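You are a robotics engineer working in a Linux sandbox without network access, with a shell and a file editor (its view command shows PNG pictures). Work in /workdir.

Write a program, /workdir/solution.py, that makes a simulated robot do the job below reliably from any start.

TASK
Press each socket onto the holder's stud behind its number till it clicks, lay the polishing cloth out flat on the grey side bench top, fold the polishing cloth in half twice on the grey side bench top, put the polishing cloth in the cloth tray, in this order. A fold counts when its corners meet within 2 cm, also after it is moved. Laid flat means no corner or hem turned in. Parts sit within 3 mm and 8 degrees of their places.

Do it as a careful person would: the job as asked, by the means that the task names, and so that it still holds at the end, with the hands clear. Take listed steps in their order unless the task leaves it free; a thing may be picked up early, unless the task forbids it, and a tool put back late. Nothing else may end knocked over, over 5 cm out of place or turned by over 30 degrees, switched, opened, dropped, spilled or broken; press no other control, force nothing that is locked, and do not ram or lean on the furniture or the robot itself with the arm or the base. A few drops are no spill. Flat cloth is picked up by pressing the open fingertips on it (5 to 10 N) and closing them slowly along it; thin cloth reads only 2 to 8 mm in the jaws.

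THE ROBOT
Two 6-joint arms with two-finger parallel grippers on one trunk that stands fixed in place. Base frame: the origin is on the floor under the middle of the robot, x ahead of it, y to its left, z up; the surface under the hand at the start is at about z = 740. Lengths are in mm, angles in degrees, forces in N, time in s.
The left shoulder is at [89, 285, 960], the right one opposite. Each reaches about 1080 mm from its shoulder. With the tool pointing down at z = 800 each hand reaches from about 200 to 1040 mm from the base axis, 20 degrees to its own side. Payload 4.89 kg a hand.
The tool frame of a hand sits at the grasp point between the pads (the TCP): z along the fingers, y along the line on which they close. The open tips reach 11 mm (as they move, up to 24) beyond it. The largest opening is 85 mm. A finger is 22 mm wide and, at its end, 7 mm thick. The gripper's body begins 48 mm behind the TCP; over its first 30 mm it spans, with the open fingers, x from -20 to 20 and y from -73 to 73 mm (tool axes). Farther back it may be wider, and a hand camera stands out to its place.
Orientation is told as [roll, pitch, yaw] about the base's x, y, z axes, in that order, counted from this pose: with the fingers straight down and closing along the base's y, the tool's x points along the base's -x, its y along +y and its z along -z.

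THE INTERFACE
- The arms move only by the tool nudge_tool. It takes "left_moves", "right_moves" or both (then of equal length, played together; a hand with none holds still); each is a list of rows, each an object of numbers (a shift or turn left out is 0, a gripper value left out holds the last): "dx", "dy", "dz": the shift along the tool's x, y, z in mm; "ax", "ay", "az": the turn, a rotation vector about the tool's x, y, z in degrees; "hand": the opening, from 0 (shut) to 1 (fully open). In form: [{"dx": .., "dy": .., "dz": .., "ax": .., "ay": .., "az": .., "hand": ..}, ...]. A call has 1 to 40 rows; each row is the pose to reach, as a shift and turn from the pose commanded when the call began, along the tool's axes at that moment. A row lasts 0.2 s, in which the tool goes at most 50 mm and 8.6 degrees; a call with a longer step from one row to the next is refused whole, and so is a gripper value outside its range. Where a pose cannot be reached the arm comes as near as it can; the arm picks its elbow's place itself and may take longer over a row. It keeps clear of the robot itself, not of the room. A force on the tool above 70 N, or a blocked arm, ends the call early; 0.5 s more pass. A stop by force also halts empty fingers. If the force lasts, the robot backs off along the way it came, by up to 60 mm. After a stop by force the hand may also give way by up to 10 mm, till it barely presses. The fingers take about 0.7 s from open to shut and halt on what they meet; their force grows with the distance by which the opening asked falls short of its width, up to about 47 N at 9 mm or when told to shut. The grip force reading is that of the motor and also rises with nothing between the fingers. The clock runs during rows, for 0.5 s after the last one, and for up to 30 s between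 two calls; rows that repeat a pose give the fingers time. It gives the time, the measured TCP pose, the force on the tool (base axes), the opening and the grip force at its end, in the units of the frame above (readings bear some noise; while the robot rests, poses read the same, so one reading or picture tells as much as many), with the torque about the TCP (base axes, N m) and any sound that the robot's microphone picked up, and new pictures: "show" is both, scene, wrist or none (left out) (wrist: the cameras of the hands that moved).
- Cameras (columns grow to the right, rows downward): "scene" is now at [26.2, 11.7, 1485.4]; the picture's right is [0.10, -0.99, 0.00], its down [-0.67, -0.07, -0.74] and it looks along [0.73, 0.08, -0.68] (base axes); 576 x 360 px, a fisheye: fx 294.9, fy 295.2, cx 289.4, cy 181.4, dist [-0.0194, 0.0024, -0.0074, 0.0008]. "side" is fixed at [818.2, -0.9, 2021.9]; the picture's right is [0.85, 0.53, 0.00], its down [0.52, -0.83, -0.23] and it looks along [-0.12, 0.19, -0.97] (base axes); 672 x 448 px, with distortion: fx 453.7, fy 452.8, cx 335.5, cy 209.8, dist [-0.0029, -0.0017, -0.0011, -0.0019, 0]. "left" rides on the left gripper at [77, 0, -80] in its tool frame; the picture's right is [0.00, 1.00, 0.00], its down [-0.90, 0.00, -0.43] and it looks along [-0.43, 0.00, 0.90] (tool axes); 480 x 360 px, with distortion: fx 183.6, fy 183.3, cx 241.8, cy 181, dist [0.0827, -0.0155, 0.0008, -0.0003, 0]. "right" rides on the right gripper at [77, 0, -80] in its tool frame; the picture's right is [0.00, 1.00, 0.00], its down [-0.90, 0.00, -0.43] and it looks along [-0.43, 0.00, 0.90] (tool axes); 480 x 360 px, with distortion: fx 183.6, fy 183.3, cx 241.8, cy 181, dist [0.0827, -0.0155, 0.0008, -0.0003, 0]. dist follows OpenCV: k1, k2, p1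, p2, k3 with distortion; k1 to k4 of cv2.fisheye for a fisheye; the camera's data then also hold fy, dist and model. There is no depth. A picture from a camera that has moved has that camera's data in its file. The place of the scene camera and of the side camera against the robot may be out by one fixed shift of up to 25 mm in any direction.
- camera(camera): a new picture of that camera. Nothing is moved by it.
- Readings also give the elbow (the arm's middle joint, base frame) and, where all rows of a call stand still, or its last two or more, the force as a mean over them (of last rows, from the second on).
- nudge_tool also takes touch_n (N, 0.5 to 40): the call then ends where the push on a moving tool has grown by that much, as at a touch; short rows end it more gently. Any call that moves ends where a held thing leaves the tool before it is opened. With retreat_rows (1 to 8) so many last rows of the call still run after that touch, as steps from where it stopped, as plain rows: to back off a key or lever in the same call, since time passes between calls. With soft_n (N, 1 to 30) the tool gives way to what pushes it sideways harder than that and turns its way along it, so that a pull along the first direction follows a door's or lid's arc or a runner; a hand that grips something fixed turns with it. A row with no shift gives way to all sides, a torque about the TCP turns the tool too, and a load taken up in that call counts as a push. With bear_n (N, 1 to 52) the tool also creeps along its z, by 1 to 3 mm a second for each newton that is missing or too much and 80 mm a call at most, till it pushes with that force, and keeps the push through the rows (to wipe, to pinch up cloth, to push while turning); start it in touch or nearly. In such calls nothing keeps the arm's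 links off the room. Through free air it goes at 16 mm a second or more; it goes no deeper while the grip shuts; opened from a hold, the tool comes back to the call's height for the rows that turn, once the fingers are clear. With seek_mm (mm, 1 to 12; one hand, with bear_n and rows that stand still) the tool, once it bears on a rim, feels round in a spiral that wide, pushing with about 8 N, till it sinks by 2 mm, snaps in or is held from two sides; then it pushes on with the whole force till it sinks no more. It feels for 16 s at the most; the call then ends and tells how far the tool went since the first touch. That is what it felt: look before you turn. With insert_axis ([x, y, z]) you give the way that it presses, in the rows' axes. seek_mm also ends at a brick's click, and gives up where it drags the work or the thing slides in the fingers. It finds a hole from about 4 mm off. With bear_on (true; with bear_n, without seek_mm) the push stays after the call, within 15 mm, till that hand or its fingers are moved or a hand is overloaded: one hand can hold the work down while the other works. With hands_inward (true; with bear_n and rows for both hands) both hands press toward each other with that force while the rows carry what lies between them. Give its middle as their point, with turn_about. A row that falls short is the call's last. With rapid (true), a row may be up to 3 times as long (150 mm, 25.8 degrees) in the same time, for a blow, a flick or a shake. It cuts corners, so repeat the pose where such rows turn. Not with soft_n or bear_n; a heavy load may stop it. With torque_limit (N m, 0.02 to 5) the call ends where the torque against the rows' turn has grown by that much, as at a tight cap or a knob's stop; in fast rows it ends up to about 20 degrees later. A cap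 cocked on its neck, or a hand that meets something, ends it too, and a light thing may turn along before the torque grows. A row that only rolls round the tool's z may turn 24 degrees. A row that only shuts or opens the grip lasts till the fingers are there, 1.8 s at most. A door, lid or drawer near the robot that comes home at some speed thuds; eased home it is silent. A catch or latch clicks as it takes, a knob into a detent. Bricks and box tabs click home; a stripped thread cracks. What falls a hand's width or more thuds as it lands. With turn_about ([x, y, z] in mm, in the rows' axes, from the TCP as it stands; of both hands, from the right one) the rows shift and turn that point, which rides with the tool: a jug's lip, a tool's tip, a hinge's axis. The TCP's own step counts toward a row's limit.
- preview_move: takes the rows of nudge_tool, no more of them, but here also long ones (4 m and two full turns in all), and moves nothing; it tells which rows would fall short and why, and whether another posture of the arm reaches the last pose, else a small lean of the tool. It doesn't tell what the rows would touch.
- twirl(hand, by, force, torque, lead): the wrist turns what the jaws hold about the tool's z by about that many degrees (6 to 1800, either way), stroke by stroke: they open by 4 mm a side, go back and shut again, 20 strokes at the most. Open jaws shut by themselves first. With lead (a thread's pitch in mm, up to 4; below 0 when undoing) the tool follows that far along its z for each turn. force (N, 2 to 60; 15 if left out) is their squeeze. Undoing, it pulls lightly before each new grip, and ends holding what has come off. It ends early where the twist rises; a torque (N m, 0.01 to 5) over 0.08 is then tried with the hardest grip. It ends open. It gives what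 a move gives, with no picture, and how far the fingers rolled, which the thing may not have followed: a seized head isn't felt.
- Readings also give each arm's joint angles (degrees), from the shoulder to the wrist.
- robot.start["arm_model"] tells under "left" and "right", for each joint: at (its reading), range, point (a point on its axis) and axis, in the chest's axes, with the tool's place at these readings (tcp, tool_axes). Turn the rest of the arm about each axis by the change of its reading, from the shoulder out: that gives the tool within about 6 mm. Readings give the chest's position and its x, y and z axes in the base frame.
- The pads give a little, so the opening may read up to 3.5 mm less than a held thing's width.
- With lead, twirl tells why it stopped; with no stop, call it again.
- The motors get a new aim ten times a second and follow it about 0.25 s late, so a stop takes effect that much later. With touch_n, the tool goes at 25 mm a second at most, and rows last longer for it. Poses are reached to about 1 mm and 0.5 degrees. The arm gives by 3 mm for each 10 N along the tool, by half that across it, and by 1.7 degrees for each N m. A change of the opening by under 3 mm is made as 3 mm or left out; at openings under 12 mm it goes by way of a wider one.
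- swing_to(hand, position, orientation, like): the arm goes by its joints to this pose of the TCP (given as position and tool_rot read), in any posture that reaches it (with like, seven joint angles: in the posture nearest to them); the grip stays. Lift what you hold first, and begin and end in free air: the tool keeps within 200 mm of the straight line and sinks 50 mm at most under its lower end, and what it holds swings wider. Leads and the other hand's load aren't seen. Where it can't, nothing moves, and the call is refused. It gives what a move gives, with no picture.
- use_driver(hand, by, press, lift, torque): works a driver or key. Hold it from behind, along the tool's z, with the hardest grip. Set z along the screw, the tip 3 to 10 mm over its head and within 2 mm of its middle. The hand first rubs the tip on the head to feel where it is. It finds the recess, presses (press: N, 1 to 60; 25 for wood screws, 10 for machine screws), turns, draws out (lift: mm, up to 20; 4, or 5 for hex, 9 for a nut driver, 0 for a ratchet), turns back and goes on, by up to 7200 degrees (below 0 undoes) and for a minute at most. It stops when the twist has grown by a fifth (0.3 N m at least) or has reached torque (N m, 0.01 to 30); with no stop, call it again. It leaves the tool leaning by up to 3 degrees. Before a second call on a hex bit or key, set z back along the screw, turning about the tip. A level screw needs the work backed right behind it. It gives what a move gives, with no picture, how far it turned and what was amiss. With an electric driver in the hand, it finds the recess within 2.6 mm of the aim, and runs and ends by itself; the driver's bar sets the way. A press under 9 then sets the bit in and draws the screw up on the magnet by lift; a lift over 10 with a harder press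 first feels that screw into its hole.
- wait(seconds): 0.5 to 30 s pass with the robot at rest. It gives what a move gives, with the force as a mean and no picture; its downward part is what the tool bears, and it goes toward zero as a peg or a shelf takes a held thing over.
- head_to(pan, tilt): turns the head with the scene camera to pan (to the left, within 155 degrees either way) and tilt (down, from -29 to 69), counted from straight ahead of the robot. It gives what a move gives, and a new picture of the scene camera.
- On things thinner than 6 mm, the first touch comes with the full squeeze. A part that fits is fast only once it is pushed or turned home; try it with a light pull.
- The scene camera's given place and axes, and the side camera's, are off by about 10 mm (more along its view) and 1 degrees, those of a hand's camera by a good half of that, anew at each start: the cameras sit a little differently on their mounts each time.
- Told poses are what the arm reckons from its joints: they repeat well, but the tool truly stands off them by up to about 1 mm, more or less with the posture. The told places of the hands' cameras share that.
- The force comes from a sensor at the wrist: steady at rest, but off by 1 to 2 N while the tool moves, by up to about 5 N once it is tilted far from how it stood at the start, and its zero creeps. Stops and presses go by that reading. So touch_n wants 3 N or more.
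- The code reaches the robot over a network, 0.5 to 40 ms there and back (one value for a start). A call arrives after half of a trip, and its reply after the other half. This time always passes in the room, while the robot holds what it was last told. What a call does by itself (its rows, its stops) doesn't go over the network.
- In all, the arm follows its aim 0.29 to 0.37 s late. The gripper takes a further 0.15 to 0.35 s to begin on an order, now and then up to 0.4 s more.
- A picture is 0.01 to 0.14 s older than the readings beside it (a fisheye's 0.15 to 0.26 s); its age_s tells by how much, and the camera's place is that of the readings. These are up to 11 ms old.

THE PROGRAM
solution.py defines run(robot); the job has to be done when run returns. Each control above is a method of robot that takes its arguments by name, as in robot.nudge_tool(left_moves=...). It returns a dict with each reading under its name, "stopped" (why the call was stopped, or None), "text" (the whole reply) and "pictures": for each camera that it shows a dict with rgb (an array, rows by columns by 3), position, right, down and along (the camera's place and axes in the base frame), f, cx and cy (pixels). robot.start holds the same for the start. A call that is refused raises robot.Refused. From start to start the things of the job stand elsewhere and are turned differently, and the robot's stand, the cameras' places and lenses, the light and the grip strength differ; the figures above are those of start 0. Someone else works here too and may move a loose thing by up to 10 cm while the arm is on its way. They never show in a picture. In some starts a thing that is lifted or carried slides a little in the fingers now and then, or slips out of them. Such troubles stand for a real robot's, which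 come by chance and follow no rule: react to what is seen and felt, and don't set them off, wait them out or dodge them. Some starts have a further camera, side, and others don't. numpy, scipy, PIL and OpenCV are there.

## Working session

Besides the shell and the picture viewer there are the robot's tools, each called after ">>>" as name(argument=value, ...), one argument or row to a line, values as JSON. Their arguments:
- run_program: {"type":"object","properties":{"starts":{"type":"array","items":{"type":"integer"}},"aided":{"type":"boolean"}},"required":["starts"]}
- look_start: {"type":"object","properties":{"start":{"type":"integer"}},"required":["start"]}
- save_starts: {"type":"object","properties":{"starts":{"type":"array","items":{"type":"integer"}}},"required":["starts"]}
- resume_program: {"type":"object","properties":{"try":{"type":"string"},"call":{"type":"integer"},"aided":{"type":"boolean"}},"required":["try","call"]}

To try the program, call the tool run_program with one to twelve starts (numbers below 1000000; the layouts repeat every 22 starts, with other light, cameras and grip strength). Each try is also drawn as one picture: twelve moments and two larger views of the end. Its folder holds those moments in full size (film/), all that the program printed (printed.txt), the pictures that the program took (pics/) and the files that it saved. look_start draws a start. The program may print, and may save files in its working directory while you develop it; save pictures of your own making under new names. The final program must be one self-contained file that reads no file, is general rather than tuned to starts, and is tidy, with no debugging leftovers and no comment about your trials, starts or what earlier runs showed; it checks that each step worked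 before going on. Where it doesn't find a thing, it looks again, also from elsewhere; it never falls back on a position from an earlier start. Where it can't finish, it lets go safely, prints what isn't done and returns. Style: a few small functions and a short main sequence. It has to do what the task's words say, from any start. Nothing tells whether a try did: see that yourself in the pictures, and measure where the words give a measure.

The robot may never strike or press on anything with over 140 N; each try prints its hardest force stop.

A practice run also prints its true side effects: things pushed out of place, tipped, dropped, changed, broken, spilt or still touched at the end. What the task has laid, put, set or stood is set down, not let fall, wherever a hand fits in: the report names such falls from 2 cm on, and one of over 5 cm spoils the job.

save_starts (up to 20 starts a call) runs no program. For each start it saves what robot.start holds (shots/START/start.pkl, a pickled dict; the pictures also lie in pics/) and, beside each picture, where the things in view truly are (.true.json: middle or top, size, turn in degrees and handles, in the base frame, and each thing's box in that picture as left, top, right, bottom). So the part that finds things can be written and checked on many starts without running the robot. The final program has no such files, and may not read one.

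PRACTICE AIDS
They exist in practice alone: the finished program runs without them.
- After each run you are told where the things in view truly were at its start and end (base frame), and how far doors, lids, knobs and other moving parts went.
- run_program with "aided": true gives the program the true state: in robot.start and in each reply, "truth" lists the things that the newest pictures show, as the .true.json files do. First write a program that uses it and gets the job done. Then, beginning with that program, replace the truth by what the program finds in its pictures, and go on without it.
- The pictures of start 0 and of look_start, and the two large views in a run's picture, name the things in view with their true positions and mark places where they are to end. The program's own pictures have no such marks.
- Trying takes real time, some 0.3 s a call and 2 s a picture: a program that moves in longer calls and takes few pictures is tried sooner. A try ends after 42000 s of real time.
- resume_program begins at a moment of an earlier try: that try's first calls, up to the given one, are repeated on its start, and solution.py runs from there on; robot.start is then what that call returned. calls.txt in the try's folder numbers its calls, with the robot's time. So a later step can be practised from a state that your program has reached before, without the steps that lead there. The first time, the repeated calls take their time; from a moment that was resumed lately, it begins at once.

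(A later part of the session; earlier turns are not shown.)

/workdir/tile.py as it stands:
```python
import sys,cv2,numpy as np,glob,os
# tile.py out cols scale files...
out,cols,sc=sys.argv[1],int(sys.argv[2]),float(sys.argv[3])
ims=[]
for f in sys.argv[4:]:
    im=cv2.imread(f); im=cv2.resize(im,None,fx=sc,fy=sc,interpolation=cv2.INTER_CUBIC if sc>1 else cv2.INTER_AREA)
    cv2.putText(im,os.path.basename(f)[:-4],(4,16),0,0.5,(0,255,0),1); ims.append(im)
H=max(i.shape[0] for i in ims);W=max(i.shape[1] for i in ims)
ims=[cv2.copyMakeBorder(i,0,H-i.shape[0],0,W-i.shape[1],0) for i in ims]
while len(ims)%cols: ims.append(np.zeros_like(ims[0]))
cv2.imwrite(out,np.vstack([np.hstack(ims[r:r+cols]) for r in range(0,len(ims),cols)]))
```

```bash
cd /workdir && python cs.py 047; cat pk.py pz.py lg.py cl.py
```

```text
start0 t 1670.9 530.6 249.3 FLAT(7) 
   g[1.6,1.6] d[9.3,9.6] ex[4,-3,3,-1] fl[5,3] C[1,329,18,329,328,330] 
   g[2.3,2.3] d[14.6,13.9] ex[0,-2,0,-4] fl[1,2] C[2,2,9,10,4,9] 
   g[4.4,10.0] STOWED [4.5,-2.2] ex[1,14,-4,2] fl[2,4] C[3,5,37,38,6,41] REDO <235 fetch out of reach> <236 fetch out of reach> miss miss miss FLAT(3) 
   g[1.6,1.6] d[14.4,9.4] ex[4,4,0,-1] fl[2,4] C[329,5,329,3,330,328] 
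   g[2.3,2.3] d[12.9,10.2] ex[5,1,3,-2] fl[2,3] C[9,2,5,6,8,7] 
   g[8.5,10.8] STOWED [-11.1,13.2] ex[32,14,6,28] fl[14,30] C[31,120,13,143,140,123] REDO <405 fetch out of reach> <406 fetch out of reach> <407 travel out of reach> FLAT(2) 
   g[1.6,1.6] d[18.7,7.3] ex[4,-5,12,-2] fl[4,5] C[330,4,328,12,331,328] 
   g[2.3,2.3] d[13.3,11.9] ex[8,4,0,-5] fl[2,4] C[9,3,12,14,12,12] 
   g[11.2,11.2] STOWED [-2.8,22.5] ex[43,6,9,53] fl[13,38] C[36,125,30,166,157,137] REDO <531 fetch out of reach> <532 fetch out of reach> FLAT(5) 
   g[1.6,1.6] d[15.0,10.5] ex[5,0,0,0] fl[5,4] C[11,327,13,328,337,318] 
   g[2.3,2.3] d[13.6,12.9] ex[4,-2,3,1] fl[1,4] C[8,7,11,13,8,6] 
   g[5.2,7.2] STOWED [1.5,-4.8] ex[7,17,-2,-6] fl[5,10] C[3,11,36,42,12,41] REDO
start1 t 1182.7 578.9 300.9 FLAT(4) 
   g[0.0,1.5] ex[-4,-13,2,6] fl[8,6] C[326,333,335,326,467,466] REDO FLAT(1) 
   g[1.5,1.5] d[13.6,14.2] ex[3,0,4,1] fl[3,2] C[4,330,15,331,330,331] 
   g[2.4,2.4] d[14.1,11.4] ex[1,4,1,-4] fl[2,3] C[9,10,5,2,7,9] 
   g[6.3,11.7] STOWED [-6.5,10.1] ex[6,16,8,17] fl[18,19] C[95,23,85,12,78,101] REDO <224 fetch out of reach> <225 fetch out of reach> FLAT(3) 
   g[1.5,1.5] d[10.5,9.4] ex[5,0,-3,-2] fl[4,3] C[326,4,331,2,329,328] 
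   g[2.4,2.4] d[13.8,10.1] ex[4,4,5,-3] fl[2,4] C[8,13,7,2,9,9] 
   g[7.5,11.7] STOWED [-2.1,7.4] ex[-2,-1,9,22] fl[18,15] C[31,140,6,124,120,144] REDO <364 fetch out of reach> <365 fetch out of reach> FLAT(4) 
   g[1.5,1.5] d[13.0,8.8] ex[5,1,2,-1] fl[4,3] C[3,330,12,328,332,326] 
   g[2.4,2.4] d[14.8,11.2] ex[2,0,5,-1] fl[2,2] C[3,5,5,7,7,5] 
   g[3.3,10.8] STOWED [7.1,-6.4] ex[13,3,6,4] fl[7,17] C[47,7,23,28,44,25] REDO
start3 t 1096.9 528.8 199.6 FLAT(3) 
   g[1.5,0.0] ex[0,0,2,0] fl[3,6] C[331,332,334,331,470,469] 
   g[2.0,0.0] ex[0,6,0,-16] fl[3,5] C[331,333,336,326,467,471] REDO FLAT(2) 
   g[2.0,0.0] ex[-3,2,1,0] fl[2,4] C[332,333,335,329,470,470] 
   g[1.5,0.0] ex[0,-2,0,1] fl[2,3] C[331,331,335,331,469,471] REDO FLAT(1) 
   g[1.5,1.5] d[10.4,12.6] ex[2,0,9,-1] fl[4,3] C[4,332,16,333,335,330] 
   g[2.5,2.5] d[13.0,12.3] ex[1,2,1,0] fl[1,3] C[2,11,10,4,9,6] 
   g[3.5,6.0] STOWED [1.3,-12.6] ex[10,7,-2,-1] fl[5,12] C[4,39,34,2,36,6] REDO <286 fetch out of reach> <287 fetch out of reach> miss miss FLAT(5) 
   g[1.5,1.5] d[9.7,3.2] ex[6,-1,1,1] fl[7,4] C[13,326,9,330,333,323] 
   g[2.5,2.5] d[13.4,10.1] ex[3,0,8,0] fl[3,3] C[12,18,6,10,11,14] 
   g[5.2,11.5] STOWED [-13.7,-0.6] ex[10,14,13,13] fl[18,22] C[123,25,102,11,106,119] REDO
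start6 t 922.5 480.0 198.9 FLAT(2) <79 take_hem left the tool> 
   g[1.7,1.7] d[15.8,0.9] ex[0,-8,6,4] fl[16,10] C[5,332,2,330,328,334] REDO FLAT(2) 
   g[1.7,1.7] d[14.6,9.3] ex[5,-10,1,1] fl[4,4] C[5,335,7,334,338,331] 
   g[2.3,2.3] d[15.6,17.6] ex[10,0,2,-2] fl[3,4] C[3,11,5,10,13,8] 
   g[11.9,11.2] STOWED [-3.0,-1.0] ex[-12,7,-7,1] fl[1,4] C[4,32,29,15,35,12] REDO <217 fetch out of reach> <218 fetch out of reach> miss miss <367 pinch left the tool>
start8 t 405.4 479.5 198.5 FLAT(3) 
   g[1.6,1.6] d[13.0,12.9] ex[7,1,2,-1] fl[4,3] C[332,5,332,5,337,327] 
   g[2.3,2.3] d[13.8,20.4] ex[3,-2,2,-1] fl[1,3] C[9,2,6,5,8,6] 
   g[8.5,12.3] STOWED [-15.8,8.8] ex[12,17,7,12] fl[16,21] C[16,113,23,91,106,98] REDO <175 fetch out of reach> <176 fetch out of reach>
start11 t 430.0 530.2 199.5 FLAT(4) 
   g[1.6,2.0] d[13.1,1.1] ex[3,-2,2,0] fl[4,3] C[335,5,334,5,339,331] 
   g[2.4,2.4] d[15.2,11.3] ex[3,4,3,-4] fl[2,3] C[10,5,5,8,9,4] <163 take_hem left the tool> 
   g[6.4,7.2] STOWED [1.8,3.8] ex[-1,0,-3,3] fl[2,2] C[5,3,19,17,6,16] DONE
start15 t 365.6 430.1 198.8 FLAT(3) 
   g[1.5,1.5] d[9.7,8.0] ex[8,1,2,0] fl[4,3] C[332,8,333,6,339,326] 
   g[2.3,4.2] d[14.7,17.3] ex[4,-3,2,-2] fl[2,3] C[8,5,9,6,9,6] 
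   g[12.2,9.1] STOWED [-9.0,-4.1] ex[3,6,-6,2] fl[4,4] C[11,10,19,5,20,10] DONE
start16 t 629.6 479.2 298.7 <46 pinch left the tool> <107 pinch left the tool> FLAT(8) 
   g[1.6,1.6] d[13.0,14.0] ex[4,0,1,-2] fl[5,4] C[328,4,326,10,327,327] 
   g[2.5,2.5] d[15.2,10.2] ex[0,5,8,-4] fl[4,3] C[14,9,8,7,8,13] 
   g[3.7,9.9] STOWED [-13.7,4.8] ex[-7,4,3,10] fl[11,13] C[31,86,6,67,65,88] REDO <254 fetch out of reach> <255 fetch out of reach> miss
start19 t 1013.4 428.5 248.8 FLAT(3) 
   g[2.0,1.6] d[12.7,9.2] ex[7,1,0,-3] fl[5,4] C[7,335,6,331,335,331] 
   g[2.3,2.3] d[13.8,18.0] ex[3,-2,6,-1] fl[5,3] C[5,5,9,12,4,12] 
   g[3.5,11.3] STOWED [-21.3,9.0] ex[30,20,0,7] fl[9,16] C[77,10,87,29,69,95] REDO <175 fetch out of reach> <176 fetch out of reach> <200 pinch left the tool> FLAT(3) 
   g[1.6,1.2] d[11.3,8.2] FOLDED False False ex[4,11,5,13] fl[5,5] C[25,329,24,334,337,328] REDO FLAT(4) 
   g[1.6,0.0] ex[0,1,2,-5] fl[3,5] C[317,319,324,336,464,452] 
   g[1.6,1.6] d[16.6,10.9] ex[4,11,2,10] fl[6,6] C[24,320,25,335,335,322] 
   g[2.3,2.0] d[15.9,10.3] ex[6,1,15,-1] fl[3,3] C[28,11,34,3,36,27] REDO FLAT(2) 
   g[1.6,1.6] d[11.7,11.2] ex[6,-2,13,-4] fl[5,4] C[19,320,7,333,338,315] REDO
start21 t 491.7 528.4 198.5 FLAT(4) 
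   g[0.0,1.6] ex[-3,1,0,2] fl[4,2] C[330,332,335,332,473,467] 
   g[0.0,1.6] ex[1,-2,1,3] fl[4,2] C[331,334,336,329,472,469] REDO FLAT(1) 
   g[1.6,1.6] d[10.1,9.2] ex[2,3,5,-1] fl[5,3] C[17,319,6,330,327,323] 
   g[2.3,2.3] d[13.5,12.3] ex[1,1,2,-2] fl[1,3] C[7,5,4,5,10,4] 
   g[3.6,4.7] STOWED [-0.8,-4.1] ex[4,4,-3,2] fl[2,6] C[21,22,7,2,7,21] DONE
import sys,pickle,cv2,numpy as np,subprocess,os
fs=[]
os.makedirs('/tmp/pk',exist_ok=True)
for k,f in enumerate(sys.argv[3:]):
    p=pickle.load(open(f,'rb')); n=f'/tmp/pk/{f.split("/")[-2][9:]}_{os.path.basename(f)[1:-4]}.png'; cv2.imwrite(n,p['rgb'][:,:,::-1]); fs.append(n)
subprocess.run(['python3','/workdir/tile.py','/workdir/pics/a.png',sys.argv[1],sys.argv[2]]+fs)
# pz.py cols zoom r0 r1 c0 c1 files : crops of pkl pictures
import sys,pickle,cv2,numpy as np,os
cols,z=int(sys.argv[1]),float(sys.argv[2]); r0,r1,c0,c1=map(int,sys.argv[3:7]); ims=[]
for f in sys.argv[7:]:
    im=cv2.resize(pickle.load(open(f,'rb'))['rgb'][r0:r1,c0:c1,::-1],None,fx=z,fy=z,interpolation=cv2.INTER_CUBIC); cv2.putText(im,f.split('/')[-2][9:]+os.path.basename(f)[:-4],(4,16),0,0.5,(0,255,0),1); ims.append(im)
while len(ims)%cols: ims.append(np.zeros_like(ims[0]))
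cv2.imwrite('/workdir/pics/a.png',np.vstack([np.hstack(ims[r:r+cols]) for r in range(0,len(ims),cols)]))
import sys,re,glob
for d in sorted(glob.glob('runs/'+sys.argv[1]+'*')):
    print(d)
    for l in open(d+'/log.txt'):
        if len(sys.argv)>2 and not re.search(sys.argv[2],l): continue
        l=re.sub(r' ?\|? ?(left|right)_mean force: \[[^]]*\]|stops so far[^|]*|nudge_ | r\[[^]]*\]|show=\w+|; the commanded pose.*','',l.rstrip())
        print(l[:int(sys.argv[3]) if len(sys.argv)>3 else 200])
# cl.py RUN : rectified outline pictures of each look, one row per start
import sys,glob,pickle,re,cv2,numpy as np,os
import dev; dev.load(globals())
rows=[]; sc=float(sys.argv[2]) if len(sys.argv)>2 else 2.6
for d in sorted(glob.glob('runs/'+sys.argv[1]+'*'),key=lambda d:int(d.split('start')[1])):
    if len(sys.argv)>3 and d.split('start')[1] not in sys.argv[3:]: continue
    L=open(d+'/log.txt').read().split('\n'); front=float([l for l in L if l.startswith('BENCH')][0].split()[2]); ims=[]
    for k,l in enumerate(L):
        if not l.startswith('OUTLINE'): continue
        n=int(l.split()[1]); p=pickle.load(open(glob.glob(f'{d}/p{n:03d}_*.pkl')[0],'rb')); v=View(p)
        ch=Chart((front+180,0),(230,270),742,sc); im=np.nan_to_num(v.sample(ch.points)).astype(np.uint8)[::-1,::-1,::-1].copy()
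        P=lambda q:(int(im.shape[1]-1-ch.pixels(q)[0]),int(im.shape[0]-1-ch.pixels(q)[1]))
        c=[t for t in (p['truth'] or []) if t['name']=='polishing cloth']
        for i,q in enumerate(c[0]['own_corners'] if c else []): cv2.putText(im,str(i),tuple(np.add(P(q[:2]),(-3,4)).tolist()),0,0.35,(0,0,255),1)
        for m in L[k+1:]:
            if m.startswith('OUTLINE'): break
            if m.startswith('CHOSEN'):
                for q in re.findall(r'\[([-\d.]+), ([-\d.]+)\]',m): cv2.circle(im,P(np.array(q,float)),4,(255,0,0),1)
            if m.startswith(('MISSED','SPAN','TROUBLE')): cv2.putText(im,m[:26],(3,im.shape[0]-5),0,0.4,(0,255,0),1)
        cv2.putText(im,f"s{d.split('start')[1]} #{n} {l.split()[3]} {l.split('flaws')[1]}",(3,12),0,0.38,(0,255,0),1); ims.append(im)
    for r in range(0,len(ims),8): rows.append(ims[r:r+8])
w=max(map(len,rows)); cv2.imwrite('pics/a.png',np.vstack([np.hstack(r+[r[0]*0]*(w-len(r))) for r in rows]))
```

```bash
cd /workdir && for s in 0 1 3 6 8 21; do grep -B1 -A1 "^FACES" runs/047_start$s/log.txt | grep -E "^#[0-9]+ nudge_ take_hem.*show|FACES" | sed -E 's/^#([0-9]+).*/\1/' | tr '\n' ' '; echo; done; grep -n "FACES" -B14 -A8 runs/047_start8/log.txt | tail -32 | cut -c1-260
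```

```text
FACES [1.6, 1.6] FACES [2.3, 2.3] FACES [4.4, 10.0] FACES [1.6, 1.6] FACES [2.3, 2.3] FACES [8.5, 10.8] FACES [1.6, 1.6] FACES [2.3, 2.3] FACES [11.2, 11.2] FACES [1.6, 1.6] FACES [2.3, 2.3] FACES [5.2, 7.2] 
FACES [0.0, 1.5] FACES [1.5, 1.5] FACES [2.4, 2.4] FACES [6.3, 11.7] FACES [1.5, 1.5] FACES [2.4, 2.4] FACES [7.5, 11.7] FACES [1.5, 1.5] FACES [2.4, 2.4] FACES [3.3, 10.8] 
FACES [1.5, 0.0] FACES [2.0, 0.0] FACES [2.0, 0.0] FACES [1.5, 0.0] FACES [1.5, 1.5] FACES [2.5, 2.5] FACES [3.5, 6.0] FACES [1.5, 1.5] FACES [2.5, 2.5] FACES [5.2, 11.5] 
FACES [1.7, 1.7] FACES [1.7, 1.7] FACES [2.3, 2.3] FACES [11.9, 11.2] 
FACES [1.6, 1.6] FACES [2.3, 2.3] FACES [8.5, 12.3] 
FACES [0.0, 1.6] FACES [0.0, 1.6] FACES [1.6, 1.6] FACES [2.3, 2.3] FACES [3.6, 4.7] 
170-#119 nudge_ fold t=262.4 (8s) L[432.9,35.8,775.7] r[42,0,-90] F[3.3,-1.9,1.6] g2.3/37 R[433.2,-98.4,775.8] r[-42,0,90] F[0.9,-0.1,-0.5] g2.3/37 
171-#120 nudge_ fold t=266.4 (23s) L[614.8,35.2,877.4] r[0,0,-90] F[0.0,-0.3,-0.1] g2.3/37 R[614.8,-99.6,876.4] r[0,0,89] F[-0.5,0.0,-0.7] g2.3/37 
172-#121 camera look t=None (2s) camera=left 
173-    CLOTH [[767, -127, 743], [615, -116, 860], [614, -116, 864], [762, -125, 742]] 0.31 867.0
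174-BORDER [-2.1, -8.0, -4.0] 77 98 [0.3, 0.9, 1.9]
175-AIM [[772.9, 41.0], [768.3, -124.0]] [13.8, 20.4] [756.1, 744.9] -10.0
176-#122 nudge_ fold t=270.7 (29s) L[765.7,24.5,776.8] r[-27,-2,-90] F[-0.8,-0.3,-0.4] g2.3/36 R[755.8,-110.4,776.0] r[30,0,89] F[-1.9,0.1,-1.0] g2.3/36 show=wrist 
177-    CLOTH [[767, -127, 742], [748, -127, 762], [750, -127, 766], [762, -125, 741]] 0.26 768.0
--
197-#136 nudge_ shift_tray t=297.0 (1s) R[586.2,-401.8,852.1] r[0,0,0] F[-0.5,-0.2,-0.6] g20.0/0 
198-#137 nudge_ travel t=299.0 (2s) R[595.3,-287.9,1067.8] r[0,0,0] F[0.0,0.2,-0.4] g84.8/0 
199-#138 camera look t=None (1s) camera=right 
200-TRAY [590.6, -287.8] [237.0, 236.0] -0.0
201-#139 nudge_ slide t=303.0 (5s) L[652.1,24.4,773.8] r[0,0,-90] F[0.3,-0.7,0.3] g14.8/0 R[645.3,-100.6,773.7] r[0,0,90] F[-0.3,-0.5,-0.2] g14.8/0 
202-#140 nudge_ slide t=304.8 (11s) L[651.1,24.3,767.7] r[0,0,-90] F[0.5,0.1,4.8] g14.8/0 R[645.6,-100.3,769.3] r[0,0,90] F[-1.4,-0.9,4.1] g14.8/0 bear_n=5 
203-#141 nudge_ slide t=308.6 (28s) L[513.2,30.8,767.9] r[0,0,-87] F[2.2,-0.2,5.0] g14.8/0 R[512.1,-93.8,768.8] r[0,0,93] F[0.0,0.9,6.9] g14.8/0 bear_n=5 
204-#142 nudge_ slide t=310.3 (6s) L[513.7,30.6,872.2] r[0,0,-88] F[0.8,-0.3,0.0] g14.8/0 R[511.2,-94.5,872.5] r[0,0,91] F[-0.2,-0.1,-0.8] g14.8/0 
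205-#143 nudge_ take_hem t=312.5 (2s) L[445.6,36.8,788.2] r[42,0,-90] F[3.2,-2.5,2.0] g80.3/0 R[446.1,-100.5,789.3] r[-42,0,90] F[0.9,-0.7,-0.2] g80.3/0 
206-#144 nudge_ take_hem t=314.4 (2s) L[496.9,37.4,741.5] r[42,0,-90] F[2.9,-2.4,2.1] g80.3/0 R[496.8,-100.8,741.9] r[-42,0,90] F[0.3,-0.6,-0.4] g80.3/0 
207-#145 nudge_ take_hem t=316.4 (7s) L[477.3,37.4,772.9] r[42,0,-90] F[3.2,-1.7,2.1] g45.6/0 R[477.6,-100.1,773.5] r[-42,0,90] F[0.7,-1.0,-0.6] g44.9/0 
208-#146 nudge_ take_hem t=318.8 (18s) L[460.8,37.2,762.0] r[42,0,-90] F[3.8,-3.5,3.6] g8.5/23 R[461.5,-100.5,762.3] r[-42,0,90] F[1.5,0.2,1.5] g12.3/29 
209-#147 nudge_ take_hem t=319.7 (9s) L[460.8,37.2,762.0] r[42,0,-90] F[3.7,-3.7,3.5] g8.5/23 R[461.4,-100.4,762.2] r[-42,0,90] F[1.5,0.3,1.5] g12.3/28 show=wrist 
210-    CLOTH [[630, -114, 742], [621, -113, 745], [619, -114, 746], [625, -113, 741]] 0.26 758.0
211:FACES [8.5, 12.3]
212-#148 nudge_ stow t=323.3 (28s) L[519.5,36.7,967.1] r[0,0,-90] F[1.0,-0.9,-0.1] g8.5/22 R[520.3,-100.8,966.9] r[0,0,90] F[-0.7,0.5,-0.3] g12.3/28 
213-#149 nudge_ stow t=327.4 (20s) L[430.6,-219.7,871.3] r[0,0,-90] F[0.6,-0.2,-0.4] g8.5/22 R[430.5,-356.4,872.5] r[0,0,90] F[-0.9,-0.6,-0.8] g12.3/28 
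214-#150 nudge_ stow t=332.6 (33s) L[652.8,-218.9,783.2] r[0,0,-90] F[0.5,-1.4,0.8] g8.5/22 R[652.1,-356.4,783.5] r[0,0,90] F[-0.8,0.4,0.3] g12.3/28 
215-KEPT [8.5, 12.3]
216-#151 nudge_ stow t=334.2 (11s) L[652.9,-219.2,784.3] r[0,0,-90] F[0.4,-0.3,0.3] g24.4/0 R[652.0,-356.5,784.6] r[0,0,90] F[-1.0,-0.4,-0.1] g24.4/0 
217-#152 nudge_ stow t=336.5 (6s) L[660.8,-219.0,890.0] r[0,0,-90] F[1.0,0.0,-0.2] g24.4/0 R[661.3,-356.8,891.1] r[0,0,90] F[-0.5,-0.3,-0.6] g24.4/0 
218-#153 nudge_ travel t=339.7 (3s) L[568.4,267.9,1009.4] r[0,0,-30] F[0.6,-0.8,-0.1] g40.4/0 R[570.6,-332.2,1008.1] r[0,0,30] F[-0.3,-0.6,-0.8] g40.4/0 
219-#154 nudge_ travel t=341.4 (1s) R[599.0,-288.5,1068.0] r[0,0,0] F[-0.7,-1.0,-0.3] g85.2/0 
```

```bash
cd /workdir && ls runs/047_start8/*.pkl | tail -22 | xargs -n1 basename | tr '\n' ' '; python pk.py 3 1 runs/047_start8/p12[5-9]_left.pkl runs/047_start8/p147_left.pkl runs/047_start8/p147_right.pkl runs/047_start8/p15[5-9]_right.pkl runs/047_start8/p138_right.pkl
```

```text
p097_right.pkl p102_left.pkl p109_left.pkl p118_left.pkl p118_right.pkl p121_left.pkl p122_left.pkl p122_right.pkl p127_left.pkl p130_right.pkl p138_right.pkl p147_left.pkl p147_right.pkl p155_right.pkl p158_right.pkl p166_right.pkl p169_left.pkl p180_left.pkl p182_left.pkl p184_left.pkl p187_right.pkl p195_right.pkl 
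```

View /workdir/pics/a.png

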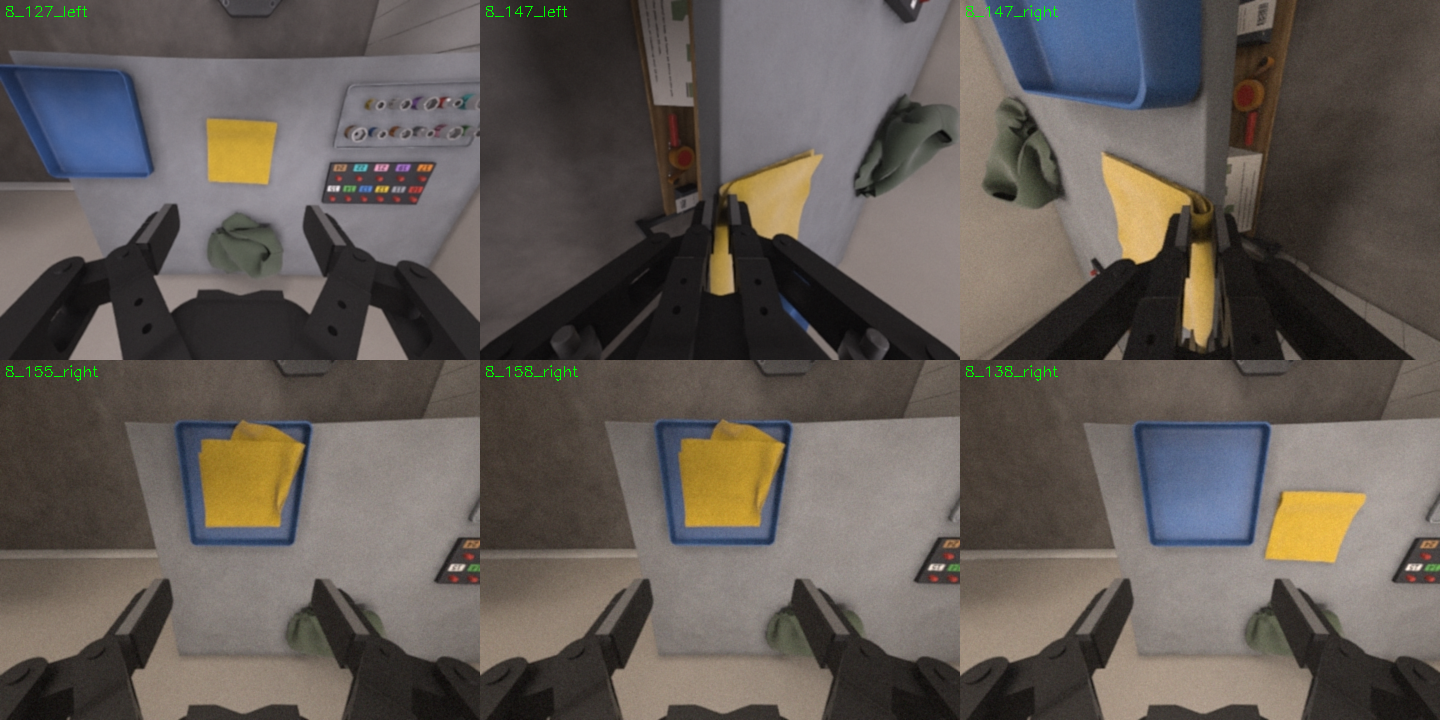

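```bash
cd /workdir && for s in 1 3 19 21; do echo start $s; grep -E -B2 "^FACES.*(\[0.0| 0.0)" runs/047_start$s/log.txt | cut -c1-150; grep BENCH runs/047_start$s/log.txt; done
```

```text
start 1
#108 nudge_ take_hem t=236.5 (6s) L[559.9,216.7,761.5] r[42,0,-90] F[-0.6,1.8,0.4] g0.0/38 R[559.5,-86.1,761.7] r[-42,0,90] F[-1.3,0.1,1.2] g1.5/48 sh
    CLOTH [[568, -98, 752], [577, 228, 742], [908, 218, 754], [888, -116, 752]] 0.99 754.0
FACES [0.0, 1.5]
BENCH 740.1 578.9 300.9
start 3
#95 nudge_ take_hem t=211.8 (7s) L[511.1,121.0,762.3] r[42,0,-90] F[0.3,0.1,4.2] g1.5/42 R[509.9,-182.3,762.3] r[-42,0,90] F[-1.2,-1.8,-0.1] g0.0/35 s
    CLOTH [[520, 130, 753], [542, -201, 741], [873, -177, 754], [845, 156, 752]] 1.0 754.0
FACES [1.5, 0.0]
--
#108 nudge_ take_hem t=240.9 (7s) L[511.7,120.8,763.3] r[42,0,-90] F[0.2,0.0,4.8] g2.0/43 R[510.2,-181.9,761.2] r[-42,0,90] F[-2.6,-2.3,-0.3] g0.0/35 
    CLOTH [[515, 130, 759], [529, -201, 740], [860, -182, 754], [837, 152, 751]] 1.0 759.0
FACES [2.0, 0.0]
--
#157 nudge_ take_hem t=361.2 (6s) L[511.3,121.8,762.4] r[42,0,-90] F[0.9,-0.1,5.2] g2.0/43 R[510.7,-183.2,761.5] r[-42,0,90] F[-1.5,-1.7,0.3] g0.0/34 
    CLOTH [[526, 134, 746], [530, -198, 741], [863, -193, 754], [854, 142, 752]] 1.0 754.0
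FACES [2.0, 0.0]
--
#170 nudge_ take_hem t=391.4 (10s) L[510.6,121.3,762.7] r[42,0,-90] F[0.0,-0.5,4.4] g1.5/44 R[510.3,-181.1,761.7] r[-42,0,90] F[-2.3,-2.1,0.3] g0.0/34
    CLOTH [[521, 132, 751], [524, -199, 739], [855, -193, 754], [847, 142, 752]] 1.0 754.0
FACES [1.5, 0.0]
BENCH 740.0 528.8 199.6
start 19
#319 nudge_ take_hem t=753.4 (6s) L[410.2,164.4,761.0] r[42,0,-90] F[-1.2,-0.7,-1.1] g1.6/44 R[409.9,-140.3,761.8] r[-42,0,90] F[-0.8,0.1,-0.3] g0.0/3
    CLOTH [[417, 179, 754], [733, 175, 758], [752, -143, 762], [428, -158, 741]] 0.99 762.0
FACES [1.6, 0.0]
BENCH 740.2 428.5 248.8
start 21
#108 nudge_ take_hem t=231.1 (5s) L[509.6,119.2,761.4] r[42,0,-90] F[0.3,-0.9,0.6] g0.0/37 R[509.1,-182.2,761.4] r[-42,0,90] F[-1.0,0.4,2.1] g1.6/47 s
    CLOTH [[517, -191, 754], [526, 138, 741], [858, 130, 755], [843, -205, 752]] 1.0 755.0
FACES [0.0, 1.6]
--
#121 nudge_ take_hem t=259.3 (5s) L[510.6,117.0,763.8] r[42,0,-90] F[0.3,-0.2,0.1] g0.0/37 R[510.0,-180.2,762.4] r[-42,0,90] F[-1.7,0.2,1.9] g1.6/47 s
    CLOTH [[519, -193, 753], [524, 138, 741], [857, 131, 754], [843, -205, 752]] 0.99 754.0
FACES [0.0, 1.6]
BENCH 740.8 528.4 198.5
```

```bash
cd /workdir && python pz.py 4 2.2 130 290 160 320 runs/047_start3/p095_{left,right}.pkl runs/047_start3/p108_{left,right}.pkl runs/047_start3/p157_right.pkl runs/047_start3/p170_right.pkl runs/047_start21/p108_left.pkl runs/047_start21/p121_left.pkl runs/047_start1/p108_left.pkl runs/047_start19/p319_right.pkl runs/047_start8/p147_{left,right}.pkl; sed -n '/^#8[3-9] /,/^#109/p' runs/047_start3/log.txt | cut -c1-200
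```

```text
#83 nudge_ lay_out t=185.8 (3s) L[872.9,121.7,882.4] r[0,0,-90] F[-0.6,-0.5,0.1] g30.5/0 R[873.7,-182.8,882.0] r[0,0,90] F[0.2,0.1,0.3] g30.5/0 
#84 nudge_ travel t=188.3 (2s) R[619.1,-331.3,1009.8] r[0,0,30] F[0.4,0.0,0.1] g40.5/0 
#85 nudge_ travel t=191.6 (3s) L[665.1,-29.9,1119.2] r[0,0,0] F[0.4,-0.1,0.2] g84.8/0 
#86 camera look t=None (1s) camera=left 
    CLOTH [[559, 134, 743], [561, -199, 741], [892, -196, 754], [889, 137, 752]] 1.0 754.0
OUTLINE 86 area 0.999 [[555.6, 137.5], [558.5, -197.7], [895.4, -195.1], [889.5, 137.8]] sides [335.3, 336.8, 333.0, 333.9] flaws [3.9, 4.0]
CORNERS [333, 331, 333, 330, 469, 470]
FLAT
#87 nudge_ slide t=195.6 (3s) L[603.1,116.2,775.5] r[0,0,-90] F[-0.1,-0.8,0.3] g14.8/0 R[606.0,-176.2,775.5] r[0,0,90] F[0.1,-0.5,1.2] g15.2/0 
#88 nudge_ slide t=197.6 (5s) L[602.4,116.2,766.1] r[0,0,-90] F[0.0,-0.3,1.0] g14.8/0 R[606.2,-176.1,770.5] r[0,0,90] F[0.1,0.4,1.3] g15.2/0 bear_n=5 
#89 nudge_ slide t=199.7 (8s) L[562.1,115.8,765.5] r[0,0,-90] F[1.8,-0.1,5.8] g14.8/0 R[562.6,-176.3,765.4] r[0,0,90] F[1.3,-0.1,4.8] g15.2/0 bear_n=5 
#90 nudge_ slide t=201.4 (3s) L[561.6,115.0,871.8] r[0,0,-90] F[0.1,-0.3,-0.2] g14.8/0 R[561.8,-176.6,871.9] r[0,0,90] F[0.2,-0.4,0.1] g15.2/0 
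#91 nudge_ take_hem t=203.7 (2s) L[496.2,121.4,787.9] r[42,0,-90] F[-0.2,-0.1,1.8] g79.5/0 R[494.7,-182.3,789.2] r[-42,0,90] F[-1.8,-2.5,0.6] g80.8/0 
#92 nudge_ take_hem t=205.6 (2s) L[545.9,121.1,741.4] r[42,0,-90] F[-0.6,-0.1,1.9] g80.0/0 R[545.6,-182.1,741.9] r[-42,0,90] F[-2.4,-1.6,0.1] g80.8/0 
#93 nudge_ take_hem t=207.7 (5s) L[527.1,120.8,772.9] r[42,0,-90] F[-0.2,0.0,0.8] g44.8/0 R[526.8,-181.7,773.2] r[-42,0,90] F[-2.4,-1.8,-0.6] g45.2/0 
#94 nudge_ take_hem t=210.2 (9s) L[511.0,121.3,761.4] r[42,0,-90] F[-0.6,-0.2,2.1] g4.0/0 R[509.9,-182.3,762.3] r[-42,0,90] F[-1.0,-1.5,0.1] g4.5/0 
#95 nudge_ take_hem t=211.8 (7s) L[511.1,121.0,762.3] r[42,0,-90] F[0.3,0.1,4.2] g1.5/42 R[509.9,-182.3,762.3] r[-42,0,90] F[-1.2,-1.8,-0.1] g0.0/35 show=wrist 
    CLOTH [[520, 130, 753], [542, -201, 741], [873, -177, 754], [845, 156, 752]] 1.0 754.0
FACES [1.5, 0.0]
#96 nudge_ take_hem t=215.3 (6s) L[549.7,170.0,940.5] r[0,0,-90] F[-0.1,-0.2,-0.5] g80.5/0 R[548.3,-232.0,940.4] r[0,0,90] F[0.1,0.2,0.3] g80.5/0 
#97 nudge_ travel t=217.8 (2s) R[618.9,-330.8,1008.1] r[0,0,30] F[-0.5,0.2,0.6] g40.5/0 
#98 nudge_ travel t=221.1 (3s) L[667.8,-32.4,1116.7] r[0,0,0] F[0.2,-0.1,0.0] g85.2/0 
#99 camera look t=None (1s) camera=left 
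    CLOTH [[517, 129, 734], [542, -201, 741], [873, -177, 754], [846, 156, 752]] 1.0 754.0
OUTLINE 99 area 1.001 [[513.3, 133.1], [540.3, -200.7], [876.4, -176.4], [846.6, 157.0]] sides [335.0, 337.0, 334.7, 334.2] flaws [3.3, 5.8]
CORNERS [331, 332, 334, 331, 470, 469]
EXCESS [-0.3, 0.2, 1.7, 0.3]
#100 nudge_ slide t=225.2 (3s) L[563.2,115.4,773.4] r[0,0,-90] F[0.1,-0.1,0.3] g15.2/0 R[585.9,-175.1,774.3] r[0,0,90] F[-0.4,0.0,0.4] g15.5/0 
#101 nudge_ slide t=227.1 (5s) L[562.9,114.8,765.5] r[0,0,-90] F[-1.0,0.4,4.9] g15.2/0 R[585.0,-175.3,769.7] r[0,0,90] F[0.2,0.0,0.9] g15.5/0 bear_n=5 
#102 nudge_ slide t=228.8 (6s) L[561.0,115.3,765.3] r[0,0,-95] F[-1.6,-0.3,5.5] g15.2/0 R[562.6,-175.6,765.6] r[0,0,86] F[1.3,0.4,4.5] g15.2/0 bear_n=5 
#103 nudge_ slide t=230.5 (3s) L[556.6,115.1,872.4] r[0,0,-93] F[-0.1,0.0,0.0] g15.2/0 R[567.4,-175.9,871.2] r[0,0,87] F[-0.2,-0.1,0.0] g15.5/0 
#104 nudge_ take_hem t=233.0 (2s) L[496.1,120.9,789.1] r[42,0,-90] F[0.2,0.1,2.0] g80.8/0 R[494.9,-182.1,788.6] r[-42,0,90] F[-1.9,-2.2,-0.2] g80.5/0 
#105 nudge_ take_hem t=234.9 (2s) L[547.3,121.5,742.5] r[42,0,-90] F[-0.6,-0.3,1.6] g80.8/0 R[545.7,-182.0,741.8] r[-42,0,90] F[-2.2,-2.3,-0.1] g80.5/0 
#106 nudge_ take_hem t=237.1 (6s) L[528.3,120.7,773.9] r[42,0,-90] F[-0.1,-0.5,1.2] g45.2/0 R[526.9,-181.9,772.5] r[-42,0,90] F[-2.2,-1.7,-0.1] g45.5/0 
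#107 nudge_ take_hem t=239.6 (8s) L[510.9,121.0,762.3] r[42,0,-90] F[-0.1,-0.1,2.0] g3.2/0 R[510.2,-181.9,761.2] r[-42,0,90] F[-2.4,-2.4,-0.4] g4.5/0 
#108 nudge_ take_hem t=240.9 (7s) L[511.7,120.8,763.3] r[42,0,-90] F[0.2,0.0,4.8] g2.0/43 R[510.2,-181.9,761.2] r[-42,0,90] F[-2.6,-2.3,-0.3] g0.0/35 show=wrist 
    CLOTH [[515, 130, 759], [529, -201, 740], [860, -182, 754], [837, 152, 751]] 1.0 759.0
FACES [2.0, 0.0]
#109 nudge_ take_hem t=244.5 (8s) L[549.3,170.8,940.6] r[0,0,-90] F[-0.1,-0.4,0.0] g80.0/0 R[548.2,-232.0,939.9] r[0,0,90] F[-0.4,0.1,0.8] g80.8/0 
```

View /workdir/pics/a.png

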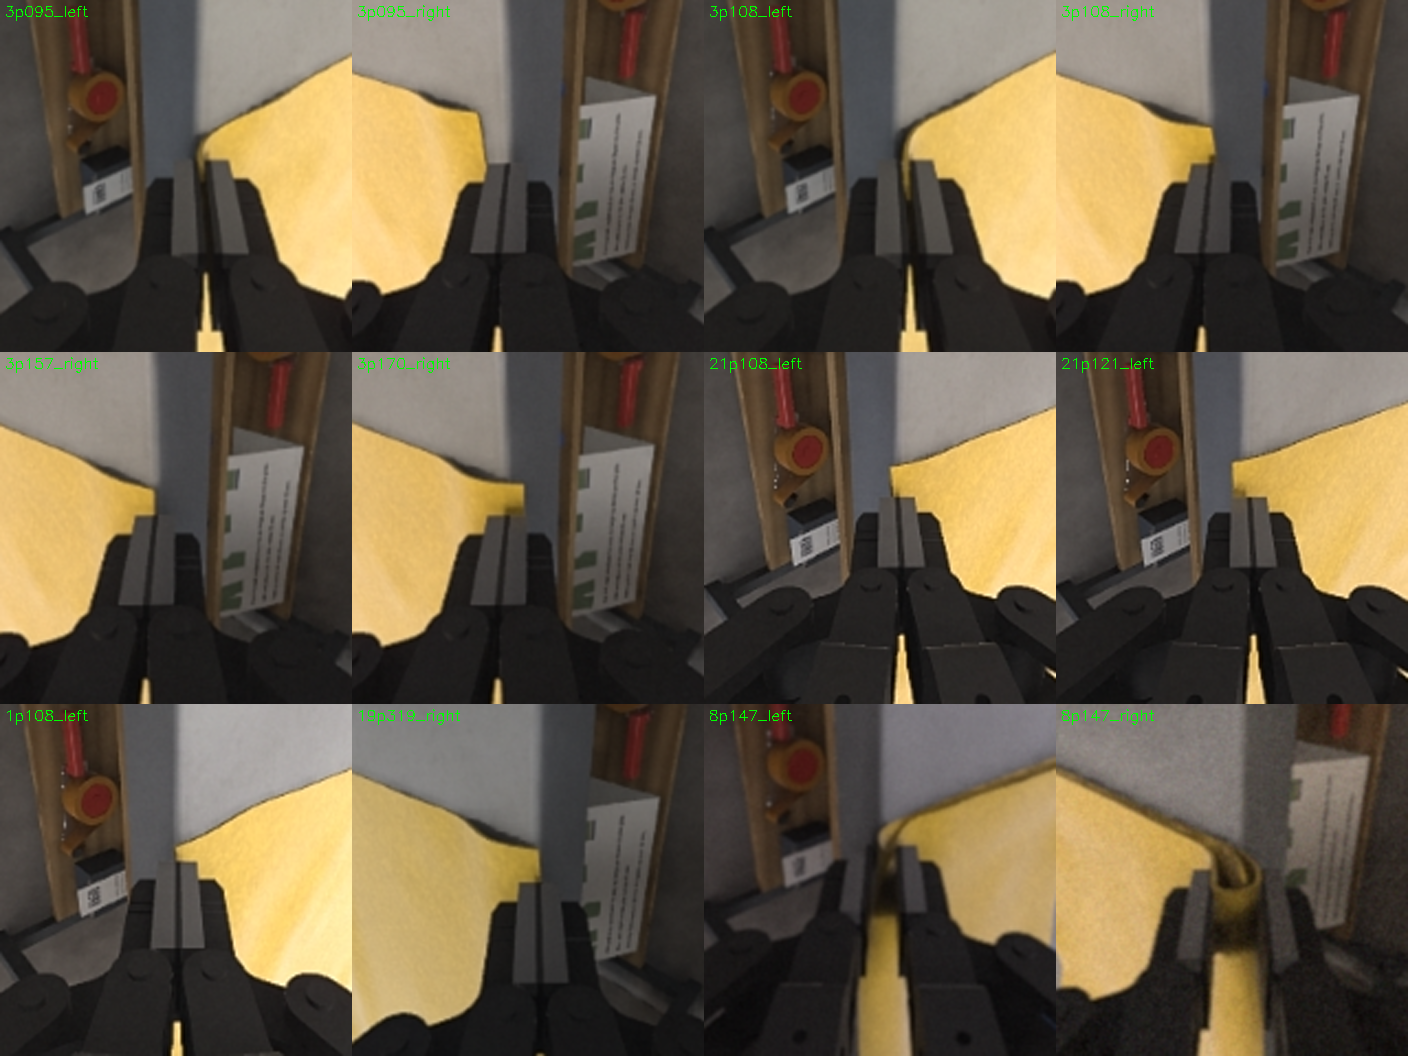

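```bash
cd /workdir && sed -n '/^#169 /,/^#186/p' runs/047_start8/log.txt | cut -c1-420; grep -h "fetch" runs/047_start0/log.txt | cut -c1-400 | head -4
```

```text
#169 camera look t=None (1s) camera=left 
OUTLINE 169 area 0.284 [[507.7, -287.5], [525.3, -463.4], [704.5, -483.7], [701.5, -313.1]] sides [176.8, 180.4, 170.6, 195.5] flaws [11.4, 23.8]
CORNERS [19, 113, 23, 90, 105, 98]
#170 nudge_ pinch t=363.8 (2s) R[550.0,-378.4,805.6] r[0,0,0] F[-0.7,-0.5,0.2] g40.0/0 
#171 nudge_ pinch t=366.1 (8s) R[549.8,-378.7,771.1] r[0,0,0] F[-0.7,0.2,1.9] g40.0/1 touch_n=8 stopped in row 8 (right hand): the force on the tool changed by as much as was asked; the commanded pose now lies on the row's line, as far along as the tool got
#172 nudge_ pinch t=368.0 (15s) R[550.0,-378.4,770.5] r[0,0,0] F[-1.7,0.1,7.7] g40.4/1 bear_n=8 
#173 nudge_ pinch t=370.2 (20s) R[550.1,-378.8,772.2] r[0,0,0] F[-0.6,-0.1,8.3] g8.8/24 bear_n=8 
#174 nudge_ pinch t=372.2 (16s) R[549.6,-379.2,793.6] r[0,0,0] F[-0.6,-0.5,-1.0] g1.6/37 
#175 nudge_ fetch t=377.7 (28s) R[521.2,-66.0,1061.4] r[2,0,0] F[0.1,-10.9,-1.6] g1.6/36 right hand out of reach, approached as far as the arm can: row 24 (row 24: the arm would meet the other arm; short by 8.0 mm and 0.0 degrees)
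#176 nudge_ fetch t=379.1 (6s) R[521.8,-65.8,1061.0] r[2,0,0] F[-1.4,-11.4,0.1] g40.4/0 right hand out of reach, approached as far as the arm can: row 1 (row 1: the arm would meet the other arm; short by 23.0 mm and 0.0 degrees)
#177 nudge_ travel t=381.3 (7s) R[570.0,-332.2,1021.5] r[-2,1,30] F[-0.8,0.0,-0.3] g40.4/0 
#178 nudge_ travel t=382.4 (1s) R[569.6,-331.0,1010.8] r[0,0,30] F[-0.3,-0.8,0.2] g40.4/0 
#179 nudge_ travel t=383.4 (1s) L[616.2,-32.0,1117.9] r[0,0,0] F[0.9,-0.8,0.1] g85.2/0 
#180 camera look t=None (1s) camera=left 
    CLOTH [[610, -119, 1], [341, -31, 15], [430, -150, 10], [438, -127, 2]] 0.27 44.0
#181 nudge_ travel t=385.2 (1s) L[616.7,-82.1,1117.4] r[-30,0,0] F[2.1,-0.5,2.4] g85.2/0 
#182 camera look t=None (1s) camera=left 
#183 nudge_ travel t=387.2 (2s) L[616.1,118.0,1119.4] r[10,0,0] F[0.1,-0.9,-0.6] g85.2/0 
#184 camera look t=None (1s) camera=left 
#185 nudge_ travel t=389.1 (2s) L[569.7,268.4,1009.3] r[0,0,-30] F[1.0,-0.8,0.7] g40.4/0 
#186 nudge_ travel t=390.8 (1s) R[626.5,-388.8,1070.5] r[0,0,0] F[-0.4,-0.4,-0.9] g85.2/0 
#235 nudge_ fetch t=574.5 (29s) R[577.5,-34.4,1061.9] r[1,0,0] F[2.3,-4.7,-1.4] g3.6/47 right hand out of reach, approached as far as the arm can: row 27 (row 27: the arm would meet the other arm; short by 19.0 mm and 0.0 degrees)
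#236 nudge_ fetch t=576.1 (7s) R[578.7,-34.3,1061.3] r[1,0,0] F[1.1,-4.7,0.1] g39.6/0 right hand out of reach, approached as far as the arm can: row 1 (row 1: the arm would meet the other arm; short by 23.0 mm and 0.0 degrees)
#405 nudge_ fetch t=979.0 (31s) R[573.4,-33.0,1060.7] r[1,0,0] F[1.1,-5.1,-1.3] g1.6/47 right hand out of reach, approached as far as the arm can: row 23 (row 23: the arm would meet the other arm; short by 17.0 mm and 0.0 degrees)
#406 nudge_ fetch t=980.5 (9s) R[583.3,-31.5,1050.6] r[2,-1,0] F[-2.0,-5.7,2.6] g40.4/0 right hand out of reach, approached as far as the arm can: row 1 (row 1: the arm would meet the other arm; short by 9.0 mm and 0.0 degrees)
```

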